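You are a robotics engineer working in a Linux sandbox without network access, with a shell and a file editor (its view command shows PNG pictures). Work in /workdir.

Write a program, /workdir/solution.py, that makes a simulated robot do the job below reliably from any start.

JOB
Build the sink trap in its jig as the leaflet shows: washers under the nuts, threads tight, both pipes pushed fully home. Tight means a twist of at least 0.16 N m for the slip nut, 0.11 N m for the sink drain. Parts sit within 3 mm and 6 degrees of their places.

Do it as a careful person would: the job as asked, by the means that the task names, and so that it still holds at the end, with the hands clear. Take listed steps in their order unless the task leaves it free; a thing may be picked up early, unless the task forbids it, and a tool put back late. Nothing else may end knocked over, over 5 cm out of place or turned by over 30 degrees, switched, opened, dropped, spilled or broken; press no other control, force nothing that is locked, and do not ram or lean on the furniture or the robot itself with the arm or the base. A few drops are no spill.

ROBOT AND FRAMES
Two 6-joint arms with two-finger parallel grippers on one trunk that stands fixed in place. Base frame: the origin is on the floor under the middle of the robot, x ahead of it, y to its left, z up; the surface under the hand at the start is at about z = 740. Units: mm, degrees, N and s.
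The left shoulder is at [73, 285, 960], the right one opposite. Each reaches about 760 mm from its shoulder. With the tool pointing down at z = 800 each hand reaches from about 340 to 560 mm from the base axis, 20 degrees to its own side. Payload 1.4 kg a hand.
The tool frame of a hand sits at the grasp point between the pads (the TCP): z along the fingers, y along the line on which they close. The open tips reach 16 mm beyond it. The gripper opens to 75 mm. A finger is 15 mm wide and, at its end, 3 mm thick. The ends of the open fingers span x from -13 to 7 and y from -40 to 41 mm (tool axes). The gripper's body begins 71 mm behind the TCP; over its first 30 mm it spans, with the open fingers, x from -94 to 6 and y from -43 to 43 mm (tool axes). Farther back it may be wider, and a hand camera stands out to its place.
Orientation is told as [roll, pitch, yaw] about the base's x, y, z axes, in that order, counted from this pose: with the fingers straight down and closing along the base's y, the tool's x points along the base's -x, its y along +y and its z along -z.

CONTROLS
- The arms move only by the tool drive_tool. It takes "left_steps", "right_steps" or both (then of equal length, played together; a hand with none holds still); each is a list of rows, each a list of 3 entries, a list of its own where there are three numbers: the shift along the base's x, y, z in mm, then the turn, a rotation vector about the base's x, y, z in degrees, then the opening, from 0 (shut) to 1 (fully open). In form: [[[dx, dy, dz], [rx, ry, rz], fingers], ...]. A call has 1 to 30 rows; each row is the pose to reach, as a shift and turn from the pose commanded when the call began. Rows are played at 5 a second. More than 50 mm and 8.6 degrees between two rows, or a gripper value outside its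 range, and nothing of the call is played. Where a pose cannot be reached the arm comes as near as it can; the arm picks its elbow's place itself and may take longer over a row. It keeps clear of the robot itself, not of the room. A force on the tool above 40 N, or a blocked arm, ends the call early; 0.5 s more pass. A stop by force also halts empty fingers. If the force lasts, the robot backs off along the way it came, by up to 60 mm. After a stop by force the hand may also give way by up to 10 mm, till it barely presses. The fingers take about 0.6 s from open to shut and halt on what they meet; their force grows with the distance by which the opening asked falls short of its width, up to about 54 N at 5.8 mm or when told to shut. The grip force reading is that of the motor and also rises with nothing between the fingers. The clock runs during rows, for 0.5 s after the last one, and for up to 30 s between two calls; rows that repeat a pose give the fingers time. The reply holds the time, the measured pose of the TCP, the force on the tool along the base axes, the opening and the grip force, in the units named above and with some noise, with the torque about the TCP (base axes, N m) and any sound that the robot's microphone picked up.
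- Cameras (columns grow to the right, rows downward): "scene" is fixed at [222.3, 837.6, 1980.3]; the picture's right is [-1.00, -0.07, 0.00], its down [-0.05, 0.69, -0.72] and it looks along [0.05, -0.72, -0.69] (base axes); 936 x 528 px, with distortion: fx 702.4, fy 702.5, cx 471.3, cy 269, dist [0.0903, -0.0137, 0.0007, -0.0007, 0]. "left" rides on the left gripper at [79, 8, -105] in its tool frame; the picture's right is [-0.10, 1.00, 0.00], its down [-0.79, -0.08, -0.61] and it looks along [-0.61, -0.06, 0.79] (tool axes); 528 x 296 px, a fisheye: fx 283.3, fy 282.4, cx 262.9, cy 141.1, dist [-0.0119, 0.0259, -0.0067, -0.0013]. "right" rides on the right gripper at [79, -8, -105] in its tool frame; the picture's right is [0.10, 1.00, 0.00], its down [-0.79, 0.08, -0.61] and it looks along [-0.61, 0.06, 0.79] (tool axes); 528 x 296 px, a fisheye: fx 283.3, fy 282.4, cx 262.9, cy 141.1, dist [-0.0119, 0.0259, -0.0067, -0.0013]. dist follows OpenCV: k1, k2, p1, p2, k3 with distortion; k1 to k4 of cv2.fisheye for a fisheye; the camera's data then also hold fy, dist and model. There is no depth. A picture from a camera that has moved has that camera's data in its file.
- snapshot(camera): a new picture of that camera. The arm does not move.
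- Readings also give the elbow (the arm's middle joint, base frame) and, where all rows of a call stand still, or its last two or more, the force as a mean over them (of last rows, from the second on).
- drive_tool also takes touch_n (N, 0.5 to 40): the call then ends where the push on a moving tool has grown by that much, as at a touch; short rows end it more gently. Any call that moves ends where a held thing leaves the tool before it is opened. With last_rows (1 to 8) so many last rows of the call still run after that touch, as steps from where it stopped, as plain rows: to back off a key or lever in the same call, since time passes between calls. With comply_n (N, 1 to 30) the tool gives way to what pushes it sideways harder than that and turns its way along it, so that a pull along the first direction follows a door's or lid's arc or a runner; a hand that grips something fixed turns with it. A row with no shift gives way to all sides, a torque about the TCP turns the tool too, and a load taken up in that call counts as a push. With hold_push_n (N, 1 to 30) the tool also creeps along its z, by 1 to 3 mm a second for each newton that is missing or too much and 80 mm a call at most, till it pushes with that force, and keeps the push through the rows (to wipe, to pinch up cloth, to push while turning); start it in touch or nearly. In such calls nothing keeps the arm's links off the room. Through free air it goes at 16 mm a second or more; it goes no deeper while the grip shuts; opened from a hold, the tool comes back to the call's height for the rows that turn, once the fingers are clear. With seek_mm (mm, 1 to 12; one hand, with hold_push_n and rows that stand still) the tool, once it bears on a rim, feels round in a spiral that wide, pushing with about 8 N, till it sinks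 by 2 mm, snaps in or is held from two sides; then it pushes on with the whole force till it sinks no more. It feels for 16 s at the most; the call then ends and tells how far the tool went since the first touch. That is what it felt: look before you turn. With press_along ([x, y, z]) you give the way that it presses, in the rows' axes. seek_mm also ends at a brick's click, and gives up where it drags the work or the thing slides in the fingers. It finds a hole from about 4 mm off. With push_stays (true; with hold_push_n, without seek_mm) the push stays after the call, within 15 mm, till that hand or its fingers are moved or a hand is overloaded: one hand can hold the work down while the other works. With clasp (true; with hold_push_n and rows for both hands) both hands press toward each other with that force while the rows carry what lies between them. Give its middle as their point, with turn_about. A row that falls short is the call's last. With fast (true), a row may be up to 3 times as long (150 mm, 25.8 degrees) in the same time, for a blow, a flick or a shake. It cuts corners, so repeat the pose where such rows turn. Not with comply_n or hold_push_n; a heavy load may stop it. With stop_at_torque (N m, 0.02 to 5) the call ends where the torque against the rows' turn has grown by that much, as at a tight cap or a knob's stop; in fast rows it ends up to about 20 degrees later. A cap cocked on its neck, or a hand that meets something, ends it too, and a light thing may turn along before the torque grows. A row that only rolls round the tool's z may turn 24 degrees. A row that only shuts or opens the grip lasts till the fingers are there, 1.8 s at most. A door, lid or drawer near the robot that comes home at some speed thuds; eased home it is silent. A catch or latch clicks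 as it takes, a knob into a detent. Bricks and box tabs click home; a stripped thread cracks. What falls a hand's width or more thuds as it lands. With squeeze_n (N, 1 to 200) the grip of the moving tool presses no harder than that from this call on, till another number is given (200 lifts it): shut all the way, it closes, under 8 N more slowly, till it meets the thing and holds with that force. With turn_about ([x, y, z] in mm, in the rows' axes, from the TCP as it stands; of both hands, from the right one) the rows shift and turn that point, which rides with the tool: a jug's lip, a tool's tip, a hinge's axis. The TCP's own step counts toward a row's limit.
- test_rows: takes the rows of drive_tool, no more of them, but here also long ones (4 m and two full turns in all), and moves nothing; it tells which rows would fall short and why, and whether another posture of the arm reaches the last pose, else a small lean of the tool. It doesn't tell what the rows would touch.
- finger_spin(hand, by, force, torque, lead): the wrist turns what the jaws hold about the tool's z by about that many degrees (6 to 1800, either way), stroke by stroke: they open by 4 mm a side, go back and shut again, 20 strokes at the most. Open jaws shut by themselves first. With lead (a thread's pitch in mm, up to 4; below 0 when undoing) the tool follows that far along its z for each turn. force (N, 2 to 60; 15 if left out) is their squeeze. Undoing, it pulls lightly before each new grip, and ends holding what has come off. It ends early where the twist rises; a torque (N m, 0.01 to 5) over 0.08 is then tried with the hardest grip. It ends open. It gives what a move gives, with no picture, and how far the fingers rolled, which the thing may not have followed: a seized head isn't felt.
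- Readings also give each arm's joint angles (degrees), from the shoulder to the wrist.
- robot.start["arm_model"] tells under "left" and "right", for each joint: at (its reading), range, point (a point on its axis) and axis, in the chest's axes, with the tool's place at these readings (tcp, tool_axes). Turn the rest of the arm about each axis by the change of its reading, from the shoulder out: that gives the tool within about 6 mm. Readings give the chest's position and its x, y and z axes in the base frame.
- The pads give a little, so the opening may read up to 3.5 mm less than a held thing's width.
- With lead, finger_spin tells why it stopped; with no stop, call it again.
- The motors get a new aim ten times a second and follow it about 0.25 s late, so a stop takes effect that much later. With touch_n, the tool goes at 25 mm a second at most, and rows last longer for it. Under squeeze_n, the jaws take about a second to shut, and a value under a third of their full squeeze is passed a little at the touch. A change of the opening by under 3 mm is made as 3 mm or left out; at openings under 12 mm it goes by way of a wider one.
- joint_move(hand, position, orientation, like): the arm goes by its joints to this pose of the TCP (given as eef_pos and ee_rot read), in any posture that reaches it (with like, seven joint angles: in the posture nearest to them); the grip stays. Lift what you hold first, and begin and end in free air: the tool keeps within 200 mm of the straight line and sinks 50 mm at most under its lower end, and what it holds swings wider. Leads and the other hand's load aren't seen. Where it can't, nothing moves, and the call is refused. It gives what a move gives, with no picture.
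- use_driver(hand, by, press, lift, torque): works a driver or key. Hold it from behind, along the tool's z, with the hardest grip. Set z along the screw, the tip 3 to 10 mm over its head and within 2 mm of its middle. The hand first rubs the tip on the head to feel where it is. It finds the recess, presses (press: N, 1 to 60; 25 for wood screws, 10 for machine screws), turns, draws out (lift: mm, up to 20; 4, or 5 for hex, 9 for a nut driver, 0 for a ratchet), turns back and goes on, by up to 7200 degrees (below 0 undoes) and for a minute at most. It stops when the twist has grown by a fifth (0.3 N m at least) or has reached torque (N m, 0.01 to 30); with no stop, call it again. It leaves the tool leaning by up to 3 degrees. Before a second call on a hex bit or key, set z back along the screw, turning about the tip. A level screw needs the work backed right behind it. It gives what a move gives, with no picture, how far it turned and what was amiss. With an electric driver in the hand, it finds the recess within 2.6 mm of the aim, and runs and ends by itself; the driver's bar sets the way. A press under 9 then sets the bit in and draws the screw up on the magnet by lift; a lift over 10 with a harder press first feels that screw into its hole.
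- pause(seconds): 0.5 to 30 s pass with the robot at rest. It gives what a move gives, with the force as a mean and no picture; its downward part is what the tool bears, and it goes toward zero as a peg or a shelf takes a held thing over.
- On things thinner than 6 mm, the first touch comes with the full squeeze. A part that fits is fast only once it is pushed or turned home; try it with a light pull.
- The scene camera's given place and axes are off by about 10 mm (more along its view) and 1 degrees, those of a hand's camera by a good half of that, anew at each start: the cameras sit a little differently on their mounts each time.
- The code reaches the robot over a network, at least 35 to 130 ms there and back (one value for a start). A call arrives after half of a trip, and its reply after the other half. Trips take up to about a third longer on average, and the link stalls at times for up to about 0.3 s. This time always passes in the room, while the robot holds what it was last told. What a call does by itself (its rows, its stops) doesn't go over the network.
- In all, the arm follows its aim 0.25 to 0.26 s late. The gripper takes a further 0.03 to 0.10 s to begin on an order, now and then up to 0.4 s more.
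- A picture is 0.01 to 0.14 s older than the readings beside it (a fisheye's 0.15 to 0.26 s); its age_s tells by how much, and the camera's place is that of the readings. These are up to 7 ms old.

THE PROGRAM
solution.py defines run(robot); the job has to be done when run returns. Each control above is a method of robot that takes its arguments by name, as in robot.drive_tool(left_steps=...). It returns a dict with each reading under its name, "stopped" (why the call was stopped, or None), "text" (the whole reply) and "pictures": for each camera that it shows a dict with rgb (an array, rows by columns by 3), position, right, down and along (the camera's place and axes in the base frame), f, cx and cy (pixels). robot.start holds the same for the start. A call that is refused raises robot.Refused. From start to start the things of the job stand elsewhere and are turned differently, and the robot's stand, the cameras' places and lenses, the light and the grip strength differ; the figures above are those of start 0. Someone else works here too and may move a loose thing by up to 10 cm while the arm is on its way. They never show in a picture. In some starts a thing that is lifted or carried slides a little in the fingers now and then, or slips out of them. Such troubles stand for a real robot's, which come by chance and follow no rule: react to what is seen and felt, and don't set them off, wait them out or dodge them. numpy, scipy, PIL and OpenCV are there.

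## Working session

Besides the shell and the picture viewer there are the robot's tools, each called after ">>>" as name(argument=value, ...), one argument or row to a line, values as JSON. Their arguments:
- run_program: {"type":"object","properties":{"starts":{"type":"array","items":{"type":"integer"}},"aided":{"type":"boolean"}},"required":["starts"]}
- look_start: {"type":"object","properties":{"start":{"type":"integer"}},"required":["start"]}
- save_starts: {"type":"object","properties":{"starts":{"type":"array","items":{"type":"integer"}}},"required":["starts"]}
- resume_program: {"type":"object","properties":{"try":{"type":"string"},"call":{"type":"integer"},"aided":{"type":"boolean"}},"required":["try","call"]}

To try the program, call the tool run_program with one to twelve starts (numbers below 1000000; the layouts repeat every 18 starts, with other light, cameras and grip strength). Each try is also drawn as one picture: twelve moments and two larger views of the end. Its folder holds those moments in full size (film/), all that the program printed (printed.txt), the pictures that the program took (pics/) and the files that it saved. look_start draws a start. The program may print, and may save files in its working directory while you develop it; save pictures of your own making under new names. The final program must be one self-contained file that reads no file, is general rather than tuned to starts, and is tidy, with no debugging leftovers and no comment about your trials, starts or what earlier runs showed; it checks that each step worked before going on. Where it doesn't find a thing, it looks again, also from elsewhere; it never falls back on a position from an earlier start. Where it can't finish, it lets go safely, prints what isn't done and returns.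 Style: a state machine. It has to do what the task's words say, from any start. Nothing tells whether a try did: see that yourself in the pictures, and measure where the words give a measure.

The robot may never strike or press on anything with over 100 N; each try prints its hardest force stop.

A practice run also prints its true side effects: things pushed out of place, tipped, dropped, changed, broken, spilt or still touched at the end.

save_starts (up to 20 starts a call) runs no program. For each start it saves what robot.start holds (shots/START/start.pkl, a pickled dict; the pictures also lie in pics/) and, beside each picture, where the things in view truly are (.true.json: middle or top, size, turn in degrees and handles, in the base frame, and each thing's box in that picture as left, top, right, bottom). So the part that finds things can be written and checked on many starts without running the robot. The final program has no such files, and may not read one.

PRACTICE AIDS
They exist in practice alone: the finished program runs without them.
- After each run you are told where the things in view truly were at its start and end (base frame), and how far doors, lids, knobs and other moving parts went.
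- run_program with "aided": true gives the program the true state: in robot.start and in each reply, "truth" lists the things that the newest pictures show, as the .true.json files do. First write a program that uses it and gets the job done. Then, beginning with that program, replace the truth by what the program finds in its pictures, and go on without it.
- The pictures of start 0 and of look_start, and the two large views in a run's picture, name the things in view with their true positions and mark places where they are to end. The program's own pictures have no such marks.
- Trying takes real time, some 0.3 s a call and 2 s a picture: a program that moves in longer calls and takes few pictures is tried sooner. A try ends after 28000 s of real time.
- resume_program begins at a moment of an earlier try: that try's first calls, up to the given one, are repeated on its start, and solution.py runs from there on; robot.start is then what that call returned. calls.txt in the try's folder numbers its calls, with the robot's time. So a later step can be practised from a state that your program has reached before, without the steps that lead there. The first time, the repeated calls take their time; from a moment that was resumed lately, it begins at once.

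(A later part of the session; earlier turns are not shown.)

```bash
cd /workdir; ls runs | tail -5; cat dev/x_nut.py; tail -40 runs/074_start174/log.txt | cut -c1-200; tail -20 runs/074_start174/printed.txt | cut -c1-200
```

```text
073_start176
073_start177
073_start178
073_start179
074_start174
from ck import *
def wtruth(b):
    ref=apply(b.parts[2].goal(),WASHER.middle); c=[t for t in (R[0].truth or []) if t['name']=='slip washer']
    if not c: return None
    t=min(c,key=lambda t:norm(np.array(t['centre'])-ref))
    return np.array([*t['centre'],t['yaw'],t['tilt']]) if norm(np.array(t['centre'])-ref)<30 else None
def circle(m,n=5):
    ahead=m.across_view(); return [0*ahead]+[apply(turn(a*m.way()),ahead) for a in np.arange(0,360,360/n)]+[0*ahead]
def v_rock(m,slant=5,push=3.): m.rock_on(-8.3,push,(slant,))
def v_small(m): v_rock(m,2.5,1.5)
def v_rub(m,f=2.5,push=1.5):
    here=m.offset()[0]; sides=circle(m); m.aside=np.zeros(3); m.slant=IDENTITY
    m.arm.shake([m.tool_at(here+4)]*len(sides),m.mouth(),[f*s+push*m.way() for s in sides]); m.look(True)
def v_soft(m):
    m.arm.grip(0.,6.); v_rock(m); m.arm.grip(0.,200.)
def v_open(m):
    m.arm.relax(); m.arm.grip(m.arm.opening+7); m.arm.grip(0.,7.); m.look(True); m.arm.grip(0.,200.)
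def undo(m,like):
    arm=m.arm; arm.relax(); m.aside=np.zeros(3); m.slant=IDENTITY
    m.like=like@rot_z(15); arm.glide(m.tool_at(m.offset()[0]-0.5),12.,apply(arm.hold,m.part.mouth))
    arm.glide(m.tool_at(-14),pace=4); m.look(True); arm.glide(m.tool_at(-26),pace=6)
    m.like=like@rot_z(-35); arm.glide(m.tool_at(-26),12.); m.look(True)
def experiment(job,variants):
    m,b=job.mating,job.bench; like=m.like; m.like=like@rot_z(-35); m.arm.glide(m.tool_at(-28),12.); m.look()
    for v in variants:
        w0=wtruth(b); m.enter(0.5,m.part.entry+NEAR_THREAD-0.5); o1=m.offset(); w1=wtruth(b)
        if o1[0]<-8.3: v(m)
        o2=m.offset(); w2=wtruth(b)
        for force in (0,4): m.advance(0,force)
        m.look(True); o3=m.offset(); w3=wtruth(b)
        f=lambda a,c:'?' if a is None or c is None else '%d/%d/%d'%(norm((c-a)[:3]),c[3]-a[3],c[4]-a[4])
        log('X',v.__name__ if o1[0]<-8.3 else 'none','enter %.1f t%.1f'%(o1[0],o1[2]),f(w0,w1),'| %.1f t%.1f'%(o2[0],o2[2]),f(w1,w2),'| %.1f'%o3[0],f(w2,w3))
        if w3 is None or w3[4]>40: return
        undo(m,like); log('X   undo',f(w3,wtruth(b)),'%.1f'%m.offset()[0],fit_state(b.parts[0]))
def go(robot,ck,variants):
    job=drive(robot,ck,until=lambda j,s:s=='set_on_thread')
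    try: experiment(job,variants)
    except Exception: log('X CRASH',traceback.format_exc(-2))
356    look depth -24.4 side 0.3 tilt 0.6 F [ 1. -0. -0.] roll 0.2
365 #gauge l jig 0.92/106 bend 0.86/177 washer 0.44/59 washer 0.67/27 nut 0.84/167 drift [ 0.  -0.  -0.   0.   0.   0.1] nut [ 0.   0.  -0.1  0.   0.1 -0. ] bend [-0.  -0.  -0.  -0.1 -0.1  0. ]
365    look depth -19.5 side 0.7 tilt 1.4 F [1. 0. 0.] roll 0.1
374 #gauge l jig 0.91/106 bend 0.84/176 washer 0.45/64 washer 0.74/27 nut 0.85/167 drift [-0.   0.   0.  -0.   0.1  0. ] nut [ 0.  0. -0.  0.  0. -0.] bend [-0.  -0.  -0.   0.1  0.1  0. ]
374    look depth -19.8 side 0.1 tilt 1.3 F [ 0.  1. -1.] roll 0.2
375    advance 0 depth -19.6 side 0.2 tilt 1.3 F [0. 1. 0.] roll 0.2
376    advance 0 depth -16.2 side 0.5 tilt 1.6 F [0. 1. 0.] roll 0.2
377    advance 0 depth -13.4 side 2.6 tilt 1.4 F [-1.  1. -1.] roll 0.2
378    advance 0 depth -11.5 side 0.8 tilt 1.3 F [-1.  0. -0.] roll 0.2
379    advance 0 depth -8.6 side 1.5 tilt 1.7 F [ 2. -1.  0.] roll 0.2
380 #gauge l jig 0.85/144 bend 0.91/140 washer 0.00/0 washer 0.45/11 nut 0.87/167 drift [-0.2 -0.   0.   0.1  0.1  0.2] nut [-0.   0.   0.  -0.1  0.5  0.1] bend [-0.1 -0.  -0.2  0.  -0.1  0.1]
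380    look depth -8.9 side 0.2 tilt 2.4 F [ 2. -1.  0.] roll 0.1
382 #gauge l jig 0.88/157 bend 0.92/132 washer 0.00/0 washer 0.00/5 nut 0.87/168 drift [ 0.2 -0.   0.   0.  -0.1  0.1] nut [ 0.   0.  -0.1 -0.  -0.4  0. ] bend [-0.2  0.  -0.2  0.2 -0.7 -0.1]
382    look depth -6.1 side 1.0 tilt 1.4 F [2. 0. 1.] roll -0.6
383    advance 0 depth -5.8 side 0.9 tilt 1.4 F [-0.  0.  1.] roll -0.6
384    advance 0 depth -5.7 side 2.7 tilt 1.4 F [-2.  0.  0.] roll -0.6
385    advance 4 depth -5.9 side 0.2 tilt 1.4 F [ 0. -1.  5.] roll -0.6
386    advance 4 depth -5.9 side 0.3 tilt 1.4 F [-2.  0.  4.] roll -0.6
387 #gauge l jig 0.89/158 bend 0.92/133 washer 0.00/0 washer 0.00/6 nut 0.88/168 drift [-0.1 -0.1  0.   0.1 -0.1  0.1] nut [-0.  0.  0. -0.  0.  0.] bend [-0.2 -0.1 -0.1  0.1  0.2  0. ]
387    look depth -6.0 side 0.8 tilt 1.3 F [-2.  0.  4.] roll -0.4
387 X v_rub enter -8.9 t2.4 0/0/0 | -6.1 t1.4 1/0/0 | -6.0 0/0/0
391 #gauge l jig 0.86/184 bend 0.92/236 washer 0.00/0 washer 0.74/87 nut 0.84/158 drift [ 0.  -0.1  0.1 -0.3  0.2 -0.2] nut [ 0.5 -0.  -1.   0.   2.5 -0.1] bend [-0.5  0.1  0.4 -3.   2.6  0.3]
391    look depth -6.1 side 18.0 tilt 1.2 F [-8.  5.  1.] roll 2.1
394 #gauge l jig 0.86/223 bend 0.94/124 washer 0.00/0 washer 0.00/4 nut 0.77/158 drift [-0.1 -0.   0.1 -0.3 -0.   0.2] nut [-0.1 -0.   0.7  0.1 -1.2 -0.1] bend [-0.1  0.5 -0.2 -0.7  0.2 -0.5]
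394    look depth -5.9 side 20.3 tilt 3.1 F [-8.  4. -1.] roll 2.4
394 X   undo 5/0/1 -5.9 [-3.2 -1.6  0.  -1.8  2.4 -0.4]
403 #gauge l jig 0.87/236 bend 0.91/121 washer 0.00/0 washer 0.00/2 nut 0.72/160 drift [ 0.  -0.   0.1 -0.  -0.1 -0. ] nut [-0.1 -0.   0.2 -0.  -0.2  0. ] bend [-0.   0.1 -0.  -0.2  0.5 -0.1]
403    look depth -6.2 side 21.0 tilt 4.6 F [-2.  2.  0.] roll 2.9
412 #gauge l jig 0.84/250 bend 0.92/115 washer 0.00/0 washer 0.00/0 nut 0.77/152 drift [-0.  -0.   0.1 -0.1 -0.  -0.1] nut [-2.9 -0.3 -1.5  0.1  0.3 -0.1] bend [-0.1  0.1  0.   0.   0.6  0. ]
412    look depth -9.6 side 20.8 tilt 6.9 F [-2.  2.  1.] roll 3.5
421 #gauge l jig 0.88/249 bend 0.92/111 washer 0.00/0 washer 0.00/0 nut 0.78/152 drift [ 0.  -0.   0.  -0.1 -0.   0. ] nut [-0.1 -0.1 -0.  -0.1 -0.1  0.1] bend [ 0.   0.  -0.1 -0.1  0.2 -0.1]
421    look depth -9.7 side 21.0 tilt 7.3 F [-2.  4.  1.] roll 3.6
421 X CRASH Traceback (most recent call last):
  File "/workdir/src/q_mate.py", line 96, in line_up
    self.look()
    ~~~~~~~~~^^
  File "/workdir/src/q_mate.py", line 71, in look
    raise Trouble('the %s has slipped' % self.part.name)
core.Trouble: the slip nut has slipped
```

```bash
cd /workdir; wc -l src/*; cat src/q_mate.py
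```

```text
   144 src/a_geom.py
   188 src/b_shapes.py
   266 src/c_vision.py
    57 src/d_hand.py
    96 src/e_kin.py
   286 src/f_arm.py
    68 src/g_models.py
   108 src/h_calibrate.py
   231 src/i_find.py
   148 src/j_space.py
   141 src/k_parts.py
   395 src/m_bench.py
   245 src/n_route.py
   101 src/o_gauge.py
   209 src/p_handle.py
   495 src/q_mate.py
   342 src/r_job.py
  3520 total


# ---------------------------------------------------------------- fitting a part

NEAR_THREAD = -11.5
PROBES = ((0, 0), (0, 0), (1, 0), (-1, 0), (0, 0.7), (0, -0.7), (1.9, 0), (-1.9, 0), (2.9, 0), (-2.9, 0), (4, 0), (-4, 0),
          (1, 0.7), (-1, -0.7), (1, -0.7), (-1, 0.7))  # mm along and across the line of sight


def wrist_lever(arm, q):
    """How far, horizontally, the fingertips are from the wrist."""
    frames = arm.links.frames(q)
    return np.linalg.norm((frames[-1] - frames[3])[..., :2, 3], axis=-1)


class Mating:
    """A hand that brings the part in it to its place. Depths count along the way in, and are zero at home."""

    def __init__(self, bench, part, move):
        self.bench, self.part, self.move, self.arm = bench, part, move, move.arm
        self.like = move.tool @ inv(move.grip)
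        self.gauge, self.near = Gauge(bench, self.arm, part.base), False
        self.aside, self.slant = np.zeros(3), IDENTITY

    def home(self):
        return likeness(self.part, self.part.goal(), self.like)

    def way(self):
        return self.home()[:3, :3] @ self.part.way

    def pose(self):
        return self.arm.tool() @ self.arm.hold

    def mouth(self):
        return apply(self.pose(), self.part.mouth)

    def offset(self):
        """The part's depth, how far it is off to the side, and its tilt."""
        off, way = self.mouth() - apply(self.home(), self.part.mouth) - self.aside, self.way()
        return off @ way, norm(np.cross(off, way)), angle_between(self.pose()[:3, :3] @ self.part.way, way)

    def tool_at(self, depth):
        """The tool's pose with the part at a depth, set aside and slanted as is wanted at present."""
        home = self.home()
        return shift(depth * self.way() + self.aside) @ about(apply(home, self.part.mouth), self.slant) @ home @ inv(self.arm.hold)

    def aim(self, across, along):
        part = self.part
        return Aim(apply(self.arm.hold, part.mouth), self.way(), across, along, tilt=1.5, spin=8.0 if part.is_round else 1.5)

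    def hover(self, depth, across, along):
        return self.arm.settle(self.tool_at(depth), self.aim(across, along))

    def advance(self, depth, force=0.0, step=2.5, across=0.5, along=0.7, patience=2):
        """Work the part in by taps till it is at a depth or goes no farther. Returns the depth reached."""
        arm, aim, idle = self.arm, self.aim(across, along), 0
        deepest = here = self.offset()[0]
        while here < depth - 0.5 and idle < patience:
            miss, point = aim.miss(arm.tool(), self.tool_at(min(depth + along, here + step)))
            stopped = arm.tap(arm.best_change(miss, point, aim.weights), arm.load_for(point, force * self.way()), free=False)
            checked(stopped, 'fitting the ' + self.part.name)
            here = self.offset()[0]
            idle, deepest = 0 if here > deepest + 0.4 else idle + 1, max(deepest, here)
            note('mate', self, 'advance %.0f' % force)
        return here

    def look(self, touched=False):
        support = self.gauge.look(touched)
        note('mate', self, 'look')
        if is_empty(self.arm) or support[self.part] < 0.3:
            raise Trouble('the %s has slipped' % self.part.name)

    def bring(self):
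        bench, arm = self.bench, self.arm
        bench.park(arm.other)
        bench.go(arm, arm.links.joints(self.tool_at(-self.part.run)))
        self.near, arm.heard, arm.other.heard = True, '', ''
        for again in (False, True, True):
            self.look(again)
            if self.gauge.sees_trap():
                return
        raise Trouble('the %s is not to be seen' % self.part.base.name)

    def misses_seal(self):
        """Whether the seal that belongs under the part has gone."""
        seal = self.part.seal
        return self.gauge.in_view.get(seal, 0) > 40 and self.gauge.support[seal] < 0.15

    def line_up(self, across, short=3.0):
        """Bring the part to just short of where it goes in."""
        if self.offset()[0] < -self.part.entry - short - 6:
            self.hover(-self.part.entry - short - 4, 1.2, 2.5)
            self.look()
        for _ in range(3):
            self.hover(-self.part.entry - short, across, 1.8)
            self.look()
            if self.offset()[1] < 1.4 * across:
                break

    def enter(self, across, least, askew=90.0):
        """Get the part `least` mm into its opening. Whenever the rim stops it or turns it askew, try a little to one side."""
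        inside, outward = least - self.part.entry, self.across_view()
        for attempt, (ahead, beside) in enumerate(PROBES):
            self.aside = ahead * outward + beside * np.cross(self.way(), outward)
            self.line_up(across)
            for along in (2.0, 1.0):
                self.advance(inside + 1.5, step=4.0, across=across, along=along)
                self.look(True)
                depth, off, tilt = self.offset()
                if depth > inside and tilt < askew + 0.25 * attempt:
                    return
                if depth > inside or off > 1.6 * across:
                    break
        raise Trouble('the %s does not go in' % self.part.name)

    def across_view(self):
        """The direction across the way in that leads away from the camera; along it the camera judges worst."""
        ray = self.mouth() - (self.arm.tool() @ self.arm.seat)[:3, 3]
        return unit(ray - ray @ self.way() * self.way())

    def pose_for(self, aside, lead, depth):
        """Set the part aside and slant it, so that the edge toward `lead` goes ahead by as many degrees as that is long."""
        self.aside, self.slant = aside, turn(np.cross(lead, self.way()))
        return self.tool_at(depth)

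    def wriggle(self, steps, push):
        """Shake the part through poses, given as for pose_for, of which the last is a straight one."""
        goals, forces = [self.pose_for(*step) for step in steps], [push * self.way()] * len(steps)
        checked(self.arm.shake(goals, self.mouth(), forces), 'fitting the ' + self.part.name)
        self.look(True)

    def hook_on(self, push):
        """Get a ring over the end of a pipe, which leaves it less play than the camera can make out.

        It comes slanted and set aside, so that its leading edge passes outside the pipe. Then it is drawn back till
        that edge lies against the pipe, and righted.
        """
        arm, entry, sides = self.arm, self.part.entry, np.outer((1, -1), self.across_view())
        Q = arm.links.joints(np.array([self.pose_for(2.5 * side, 12 * side, -entry - 4) for side in sides]))
        room = gaps(arm_balls(arm, Q, hand_balls(arm.side, arm.opening)), self.bench.obstacles(arm))
        side = sides[np.argmin(posture_cost(Q, -90) + 10 * np.maximum(8 - room, 0) - 20 * sides[:, 2])]
        note('log', 'hook', side @ sides[0], side, room, joint_margin(Q))
        self.pose_for(2.5 * side, 12 * side, -entry)
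        self.line_up(0.8, 7.0)
        self.advance(0.5 - entry, step=3.0, across=0.8, along=1.0)
        steps = ((2.5, 12, 1), (1, 12, 3), (-1, 11, 4), (-2.5, 8, 5), (-2, 4, 7), (-1, 0, 9), (0, 0, 11))
        self.wriggle([(aside * side, slant * side, depth - entry) for aside, slant, depth in steps], push)

    def rock_on(self, depth, push, slants):
        """Till a ring has come to a depth, rock it round and round, so that it slips off the rim that it may sit on."""
        for slant in slants:
            here, ahead = self.offset()[0], self.across_view()
            if here < depth:
                note('log', 'rock', slant)
                sides = [0 * ahead] + [apply(turn(angle * self.way()), ahead) for angle in range(0, 360, 72)] + [0 * ahead]
                self.wriggle([(-0.3 * slant * side, slant * side, here + 4) for side in sides], push)
        return self.offset()[0] > depth

    def slide(self, depth):
        """Move a ring along the pipe that it is on, without drawing it toward the pipe's middle."""
        off = self.mouth() - apply(self.home(), self.part.mouth)
        self.aside = off - off @ self.way() * self.way()
        self.advance(depth, across=0.8, patience=3)
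        self.look(True)

    def work_in(self):
        """Get a pipe through nut and washer, which leave it less play than the camera can make out.

        It is set down leaning outward, so that one edge dips into the nut, and is then rubbed outward till that edge
        meets the wall of the hole. Under its push the bend rolls outward to its stop, and stays there.
        Where the pipe sticks, it is rubbed and rocked to and fro, in both directions by turns.
        """
        arm, bend, side = self.arm, self.part.base, np.sign(self.part.place[0, 3])
        outward, sideways = side * bend.goal()[:3, 0], side * bend.goal()[:3, 1]
        self.aside, self.slant = -2.5 * outward, turn((ROLL + 5 - side * bend.deviation()[4]) * sideways)
        self.line_up(1.0, 6.0)
        if not self.gauge.sees_trap():
            raise Trouble('the %s is not to be seen' % bend.name)
        for force in (0.0, 1.0, 2.0):
            if self.advance(3 - self.part.entry, force, step=4.0, across=1.0, along=1.5) > 1 - self.part.entry:
                break
        self.confirm(-3 - self.part.entry)
        self.aside, depth, idle = np.zeros(3), self.offset()[0], 0
        while depth < -5 and idle < 6:
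            lean = np.interp(depth, (-32, -26, -20), (5, 2.5, -1.5)) * sideways
            rolled = about(apply(bend.pose, bend.pivot), turn((ROLL - side * bend.deviation()[4]) * sideways))
            rubs = np.outer((0, 2, 4, 4, 0), (depth < -21) * outward)
            if idle:
                rubs = np.outer((-2, -4, -1, 2, 4, 1, 0), outward if idle % 2 else sideways)
            goals = []
            for rub in rubs:
                self.slant = turn(lean + 0.6 * (idle > 0) * np.cross(UP, rub))
                goals.append(rolled @ self.tool_at(depth + 8))
            checked(arm.shake(goals, self.mouth(), rubs + (3 + idle) * self.way()), 'fitting the ' + self.part.name)
            note('log', 'shaken', idle)
            self.confirm()
            depth, idle = self.offset()[0], 0 if self.offset()[0] > depth + 2 else idle + 1
        self.slant = IDENTITY

    def confirm(self, depth=-np.inf):
        self.look(True)
        if self.offset()[1] > 9.5:
            raise Trouble('the %s has missed its place' % self.part.name)
        if self.offset()[0] < depth:
            raise Trouble('the %s sticks on its way in' % self.part.name)

    def back_out(self):
        """Draw the part away again, unless it may have caught its thread and would take the trap along."""
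        if not self.near or self.arm.held is not self.part:
            return
        if self.part.how == SCREWED_ON and self.offset()[0] > NEAR_THREAD and self.offset()[1] < 5:
            self.keep_hold()
        else:
            self.arm.glide(shift(min(-self.part.run - self.offset()[0], 0) * self.way()) @ self.arm.tool(), pace=6)

    def keep_hold(self):
        """Count the part as standing in the trap, with the hand still on it."""
        self.arm.relax()
        self.part.mark(True, spun(shift(self.offset()[0] * self.way()) @ self.home(), self.pose()))
        self.arm.held = None

    def release(self):
        """Let go, and watch where the part comes to rest."""
        arm, part = self.arm, self.part
        arm.relax()
        part.mark(True, self.pose())
        arm.grip(self.move.opening)
        arm.held = None
        gauge = Gauge(self.bench, arm, part, DROPPED)
        for distance in (15.0, BACK_OFF - 15.0):
            checked(arm.glide(drawn_back(arm.tool(), distance)), 'leaving the ' + part.name)
            gauge.look()
        note('released', self, gauge.support[part])


class Grasp:
    """A hand at a part that is already in the trap. Spins are degrees about the part's axis, counted from `grip`."""
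    PLAY = 13.0
    FIRM, TIGHT = 0.24, 0.36  # N m, as read with the friction of the joints

    def __init__(self, bench, part, arm, grip, width, stroke=0.0):
        self.bench, self.part, self.arm, self.grip, self.width, self.stroke = bench, part, arm, grip, width, stroke
        self.bend, self.gauge = bench.parts[0], Gauge(bench, arm, part)

    @classmethod
    def best(cls, bench, part, strokes=(0,), closing=(0, 0, 0)):
        """The grasp with which a hand can most easily bear down on the part, and turn it by one of the strokes.

        If a direction is given, the fingers are to close along that.
        """
        options, pads = [], apply(part.grips, [PAD])[:, 0]
        for arm in bench.arms:
            obstacles = bench.obstacles(arm, part, as_parked=True)
            tools = part.pose @ part.spins @ part.grips[:, None]
            Q = arm.links.joints(tools)
            costs = posture_cost(Q, 8) + 0.02 * travel(arm.q, Q) + 0.15 * wrist_lever(arm, Q) + bench.distaste(arm, Q)
            costs += 4 * np.maximum(6 - joint_margin(arm.links.joints(drawn_back(tools))), 0)
            costs += (part.grip_costs + 2 * np.hypot(pads[:, 0], pads[:, 1]))[:, None]
            costs += 300 * np.linalg.norm(np.cross(tools[..., :3, 1], closing), axis=-1)
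            for g in np.flatnonzero(np.isfinite(costs).any(1)):
                reached = np.isfinite(costs[g])
                room = gaps(arm_balls(arm, Q[g, reached], hand_balls(arm.side, part.widths[g] + cls.PLAY)), obstacles)
                costs[g, reached] += np.where(room > 2.0, 4 * np.maximum(7 - room, 0), np.inf)
            for stroke in strokes:
                worst = np.max([np.roll(costs, k, 1) for k in range(stroke // 10 + 1)], 0) + 3000 / max(stroke, 10)
                g, s = np.unravel_index(np.argmin(worst), worst.shape)
                options.append((worst[g, s], arm, part.spins[s] @ part.grips[g], part.widths[g], stroke))
        cost, *grasp = min(options, key=lambda option: option[0])
        note('log', 'grasp', cost, grasp[0].name, angle_between((part.pose @ grasp[1])[:3, 2], -UP), *grasp[2:])
        if np.isinf(cost):
            raise Trouble('there is no room to take hold of the ' + part.name)
        return cls(bench, part, *grasp)

    def tool_at(self, spin=0.0):
        return self.part.pose @ rot_z(spin) @ self.grip

    def swing_to(self, spin, force=None):
        checked(self.arm.glide(self.tool_at(spin), 16.0, inv(self.grip)[:3, 3], force), 'turning the ' + self.part.name)

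    def come(self):
        """Bring the open hand round the part: straight, if it is close by and nothing is in the way."""
        bench, arm = self.bench, self.arm
        for hand in bench.arms:
            if self.part.distance(apply(hand.tool(), [PAD]))[0] < 35:
                hand.grip(min(hand.opening + self.PLAY, FULL_OPENING))
                way = arm.links.joints(np.array([blend(hand.tool(), self.tool_at(), share) for share in np.linspace(0.2, 1, 8)]))
                balls = arm_balls(arm, way, hand_balls(arm.side, self.width + self.PLAY))
                if hand is arm and joint_margin(way).min() > 2 and gaps(balls, bench.obstacles(arm)).min() > 1.0:
                    return
                checked(hand.glide(drawn_back(hand.tool())), 'leaving the ' + self.part.name)
        bench.park(arm.other)
        stand_off(bench, Move('hold', arm, self.tool_at(), opening=self.width + self.PLAY))
        self.gauge.look(True)
        checked(arm.glide(drawn_back(self.tool_at(), 20)), 'reaching for the ' + self.part.name)
        arm.settle(drawn_back(self.tool_at(), 20), Aim(PAD, arm.tool()[:3, 2], across=2.5, along=4.0, tilt=3.0))
        self.gauge.look()

    def take_hold(self, squeeze):
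        arm = self.arm
        arm.grip(self.width + self.PLAY)
        self.swing_to(0.0)
        if self.gauge.look(True)[self.part] < 0.3 and self.part in self.gauge.in_view:
            raise Trouble('the %s is not to be seen between the fingers' % self.part.name)
        arm.settle(self.tool_at(), Aim(PAD, across=2.5, along=2.0, tilt=3.0, spin=10.0 if self.part.is_round else 2.0), tries=5)
        arm.grip(0.0, squeeze)
        if not max(self.width - 7, 1.5) < arm.opening < self.width + 4:
            raise Trouble('the fingers did not close on the ' + self.part.name)

    def turn(self, stroke, squeeze, push):
        """Make one stroke down the thread. Returns the twist that it took."""
        self.take_hold(squeeze)
        for spin in np.linspace(0, -stroke, (stroke + 49) // 50 + 1)[1:]:
            self.swing_to(spin, -push * UP)
            twist = self.arm.torque[2]
            note('log', 'stroke', spin, 'depth', self.part.misfit()[0], 'twist', self.arm.torque[2], 'w', self.arm.opening)
            if twist > self.FIRM:
                break
        self.arm.relax()
        return twist

    def screw_down(self):
        """Turn the part, with a squeeze under which the fingers slip on a tight one. Returns whether it has got tight."""
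        twists = self.part.twists
        for turned in range(0, 1700 + 4 * self.stroke, self.stroke):
            firm = [twist for twist in twists[-4:] if twist > self.FIRM]
            if len(firm) == 4 or (len(firm) > 1 and max(firm) > self.TIGHT):
                return True
            if firm:
                twists.append(self.turn(20, 17.0 * 1.3 ** (len(firm) - 1), 0.0))
            else:
                twists.append(self.turn(self.stroke, 17.0, 2.5 * (turned < 500 or self.part.misfit()[0] < -4)))
        return False

    def watch_roll(self):
        """The bend rolls in the jig when the hand moves what is fixed to it; work out how far it has."""
        centre, axis = apply(self.bend.pose, self.bend.pivot), self.bench.jig.pose[:3, 1]
        levers = [apply(tool, PAD) - centre for tool in (self.tool_at(), self.arm.tool())]
        self.bend.pose = about(centre, swing(*(levers if self.part.is_round else np.cross(levers, axis)))) @ self.bend.pose
        self.look()

    def look(self):
        """Look at the part while the fingers are shut on it."""
        self.gauge.look(True)
        self.grip = inv(self.part.pose) @ self.arm.tool()

    def align(self):
        """Turn the part about its axis till it points the right way, with more twist whenever it hardly follows."""
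        arm, part, twist, before = self.arm, self.part, 0.0, np.inf
        for _ in range(8):
            spin = as_nudge(inv(part.place) @ part.local)[5]
            note('log', 'spin', spin)
            if abs(spin) < 0.8:
                break
            twist, before = twist + 0.14 * (spin / before > 0.75), spin
            if twist and abs(spin) < 5:
                arm.play(np.linspace(arm.command, arm.pressing(part.pose[:3, 3], 0 * UP, -np.sign(spin) * twist * UP), 3)[1:])
                arm.relax()
            else:
                arm.settle(self.tool_at(-spin), Aim(inv(self.grip)[:3, 3], across=1.0, along=2.0, tilt=2.0, spin=0.6), tries=4)
            part.pose = spun(part.pose, arm.tool() @ inv(self.grip))
            self.watch_roll()

    def push(self):
        """Push the part down ever harder, the hardest pushes only briefly. Returns whether it has snapped home."""
        arm, part = self.arm, self.part
        for force in np.arange(4.0, 41.0, 4.0):
            snapped = any('snap' in hand.heard for hand in self.bench.arms)
            command = arm.pressing(apply(part.pose, 15 * UP), -force * part.pose[:3, 2])
            if arm.can_keep(command):
                arm.play(np.linspace(arm.command, command, 4)[1:])
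            elif not snapped:
                arm.play([command, command, arm.command], rest=0)
            note('log', 'push', force, arm.can_keep(command), arm.force.round(0), arm.torque, part.misfit()[0], difference(self.tool_at(), arm.tool()).round(1))
            if snapped:
                break
            if force in (8.0, 16.0):
                self.watch_roll()
        arm.relax(rows=5)
        if any('snap' in hand.heard for hand in self.bench.arms):
            part.make_fast()
        self.watch_roll()
        return part.fast

    def straighten(self):
        """Stand the trap upright in the jig."""
        arm, bend = self.arm, self.bend
        for _ in range(4):
            righting = np.cross(UP, self.bench.jig.pose[:3, :2] @ self.bench.righting())
            note('log', 'roll', righting @ self.bench.jig.pose[:3, :2])
            if norm(righting if self.part.is_round else righting @ self.bench.jig.pose[:3, 1]) < 0.6:
                break
            goal = about(apply(bend.pose, bend.pivot), turn(righting)) @ arm.tool()
            arm.settle(goal, Aim(PAD, across=0.8, along=1.0, tilt=2.0), tries=5)
            self.watch_roll()

    def shove(self, lean):
        """Tip the trap with one open finger, toward a direction by as many degrees as that is long.

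        The wrist would give way first, so the push is raised whenever a tap gets the hand hardly any farther.
        """
        arm, way, centre = self.arm, unit(lean), apply(self.bend.pose, self.bend.pivot)
        self.swing_to(0.0)
        self.gauge.look()
        tipping = about(centre, turn(np.cross(UP, lean)))
        goal = shift((arm.opening - self.width) / 2 * way) @ tipping @ self.tool_at()
        aim, force, before = Aim(PAD, way, across=2.0, along=0.6), 0.0, np.inf
        while force < 3.0:
            miss, point = aim.miss(arm.tool(), goal)
            left = miss[:3] @ way
            note('log', 'shove', left, force, miss.round(1))
            if left < 0.5:
                break
            force, before = force + 0.25 * (before - left < 0.3 * min(left, 4.0)), min(before, left)
            miss[:3] -= max(left - 4.0, 0) * way
            checked(arm.tap(arm.best_change(miss, point, aim.weights), arm.load_for(point, force * way), free=False), 'righting the trap')
        arm.relax()
        self.bend.pose = tipping @ self.bend.pose
        checked(arm.glide(shift(-5 * way) @ arm.tool()), 'leaving the ' + self.part.name)

    def slide(self, distance):
        """Move the part along its way in."""
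        arm, part = self.arm, self.part
        way, before = part.pose[:3, :3] @ part.way, apply(arm.tool(), PAD)
        arm.settle(shift(distance * way) @ arm.tool(), Aim(PAD, way, across=1.0, along=0.4, tilt=2.0))
        part.pose = shift((apply(arm.tool(), PAD) - before) @ way * way) @ part.pose
        note('log', 'slid', distance, (apply(arm.tool(), PAD) - before) @ way)

    def take_out(self):
        """Count the part as being in the hand again, and draw it out of the trap."""
        arm, part = self.arm, self.part
        away = -(part.run + part.misfit()[0]) * part.goal()[:3, :3] @ part.way
        part.mark(False, part.pose)
        arm.held, arm.hold, arm.width = part, inv(arm.tool()) @ part.pose, self.width
        checked(arm.glide(shift(away) @ arm.tool(), pace=6), 'taking out the ' + part.name)

    def let_go(self):
        self.arm.grip(self.width + self.PLAY)
        checked(self.arm.glide(drawn_back(self.arm.tool())), 'leaving the ' + self.part.name)
        self.gauge.look(True)


def take_grasp(bench, part, squeeze):
    grasp = Grasp.best(bench, part)
    grasp.come()
    grasp.take_hold(squeeze)
    grasp.look()
    return grasp


def watch(bench, part, doubt):
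    """Look at a fitted part from two sides. Returns whether it was to be seen."""
    if not part.could_be_there():
        part.local = likeness(part, part.place, part.local)
    eyes, seen, local = [], 0, part.local
    for _ in range(4):
        arm = bench.aim_at(part.middle, eyes, max(170.0, 2.7 * part.shape.radius))
        if arm is not None:
            eyes.append((arm.tool() @ arm.seat)[:3, 3])
            if Gauge(bench, arm, part, doubt * 0.6 ** seen).look()[part] > 0.45 and part.could_be_there():
                seen, local = seen + 1, part.local
            note('watched', part, seen)
            part.local = local
        if seen == 2:
            break
    return seen > 0


def watch_flange(bench, flange):
    """Find where on its pipe the flange hangs, from views square to the pipe. Returns whether it was to be seen."""
    pipe, depths = flange.base, np.arange(-36, 40, 0.4)
    places, eyes, matches = flange.place @ shift([-FLANGE_PLAY, 0, 0] + np.outer(depths, flange.way)), [], []
    flange.local = places[np.argmin(np.abs(depths - flange.misfit()[0]))]
    for _ in range(5):
        arm = bench.aim_at(apply(flange.goal(), flange.shape.middle), eyes, square_to=flange.goal()[:3, 2])
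        if arm is None:
            continue
        eyes.append((arm.tool() @ arm.seat)[:3, 3])
        gauge = Gauge(bench, arm, flange, DROPPED)
        if gauge.look(True)[pipe] < 0.45:
            continue
        seen = inv(arm.tool() @ arm.seat) @ pipe.pose
        outlines = [Outline(gauge.picture, FLANGE, seen @ place, [(WALL_ARM, seen)]) for place in places]
        if np.median([outline.count for outline in outlines]) > 40:
            matches.append([outline.match_at(seen @ place, np.zeros((1, 2)))[0] * (outline.count > 20)
                            for outline, place in zip(outlines, places)])
            match = np.mean(matches, 0)
            best = np.argmax(match)
            flange.local = places[best]
            note('log', 'flange', depths[np.argmax(matches[-1])], depths[best], match[best], match[np.abs(depths - depths[best]) > 3].max())
            note('watched', flange, len(matches))
            if len(matches) > 1 and match[best] > max(0.45, match[np.abs(depths - depths[best]) > 3].max() + 0.1):
                return True
    if matches:
        flange.local = places[best]
    return bool(matches) and match[best] > 0.45
```

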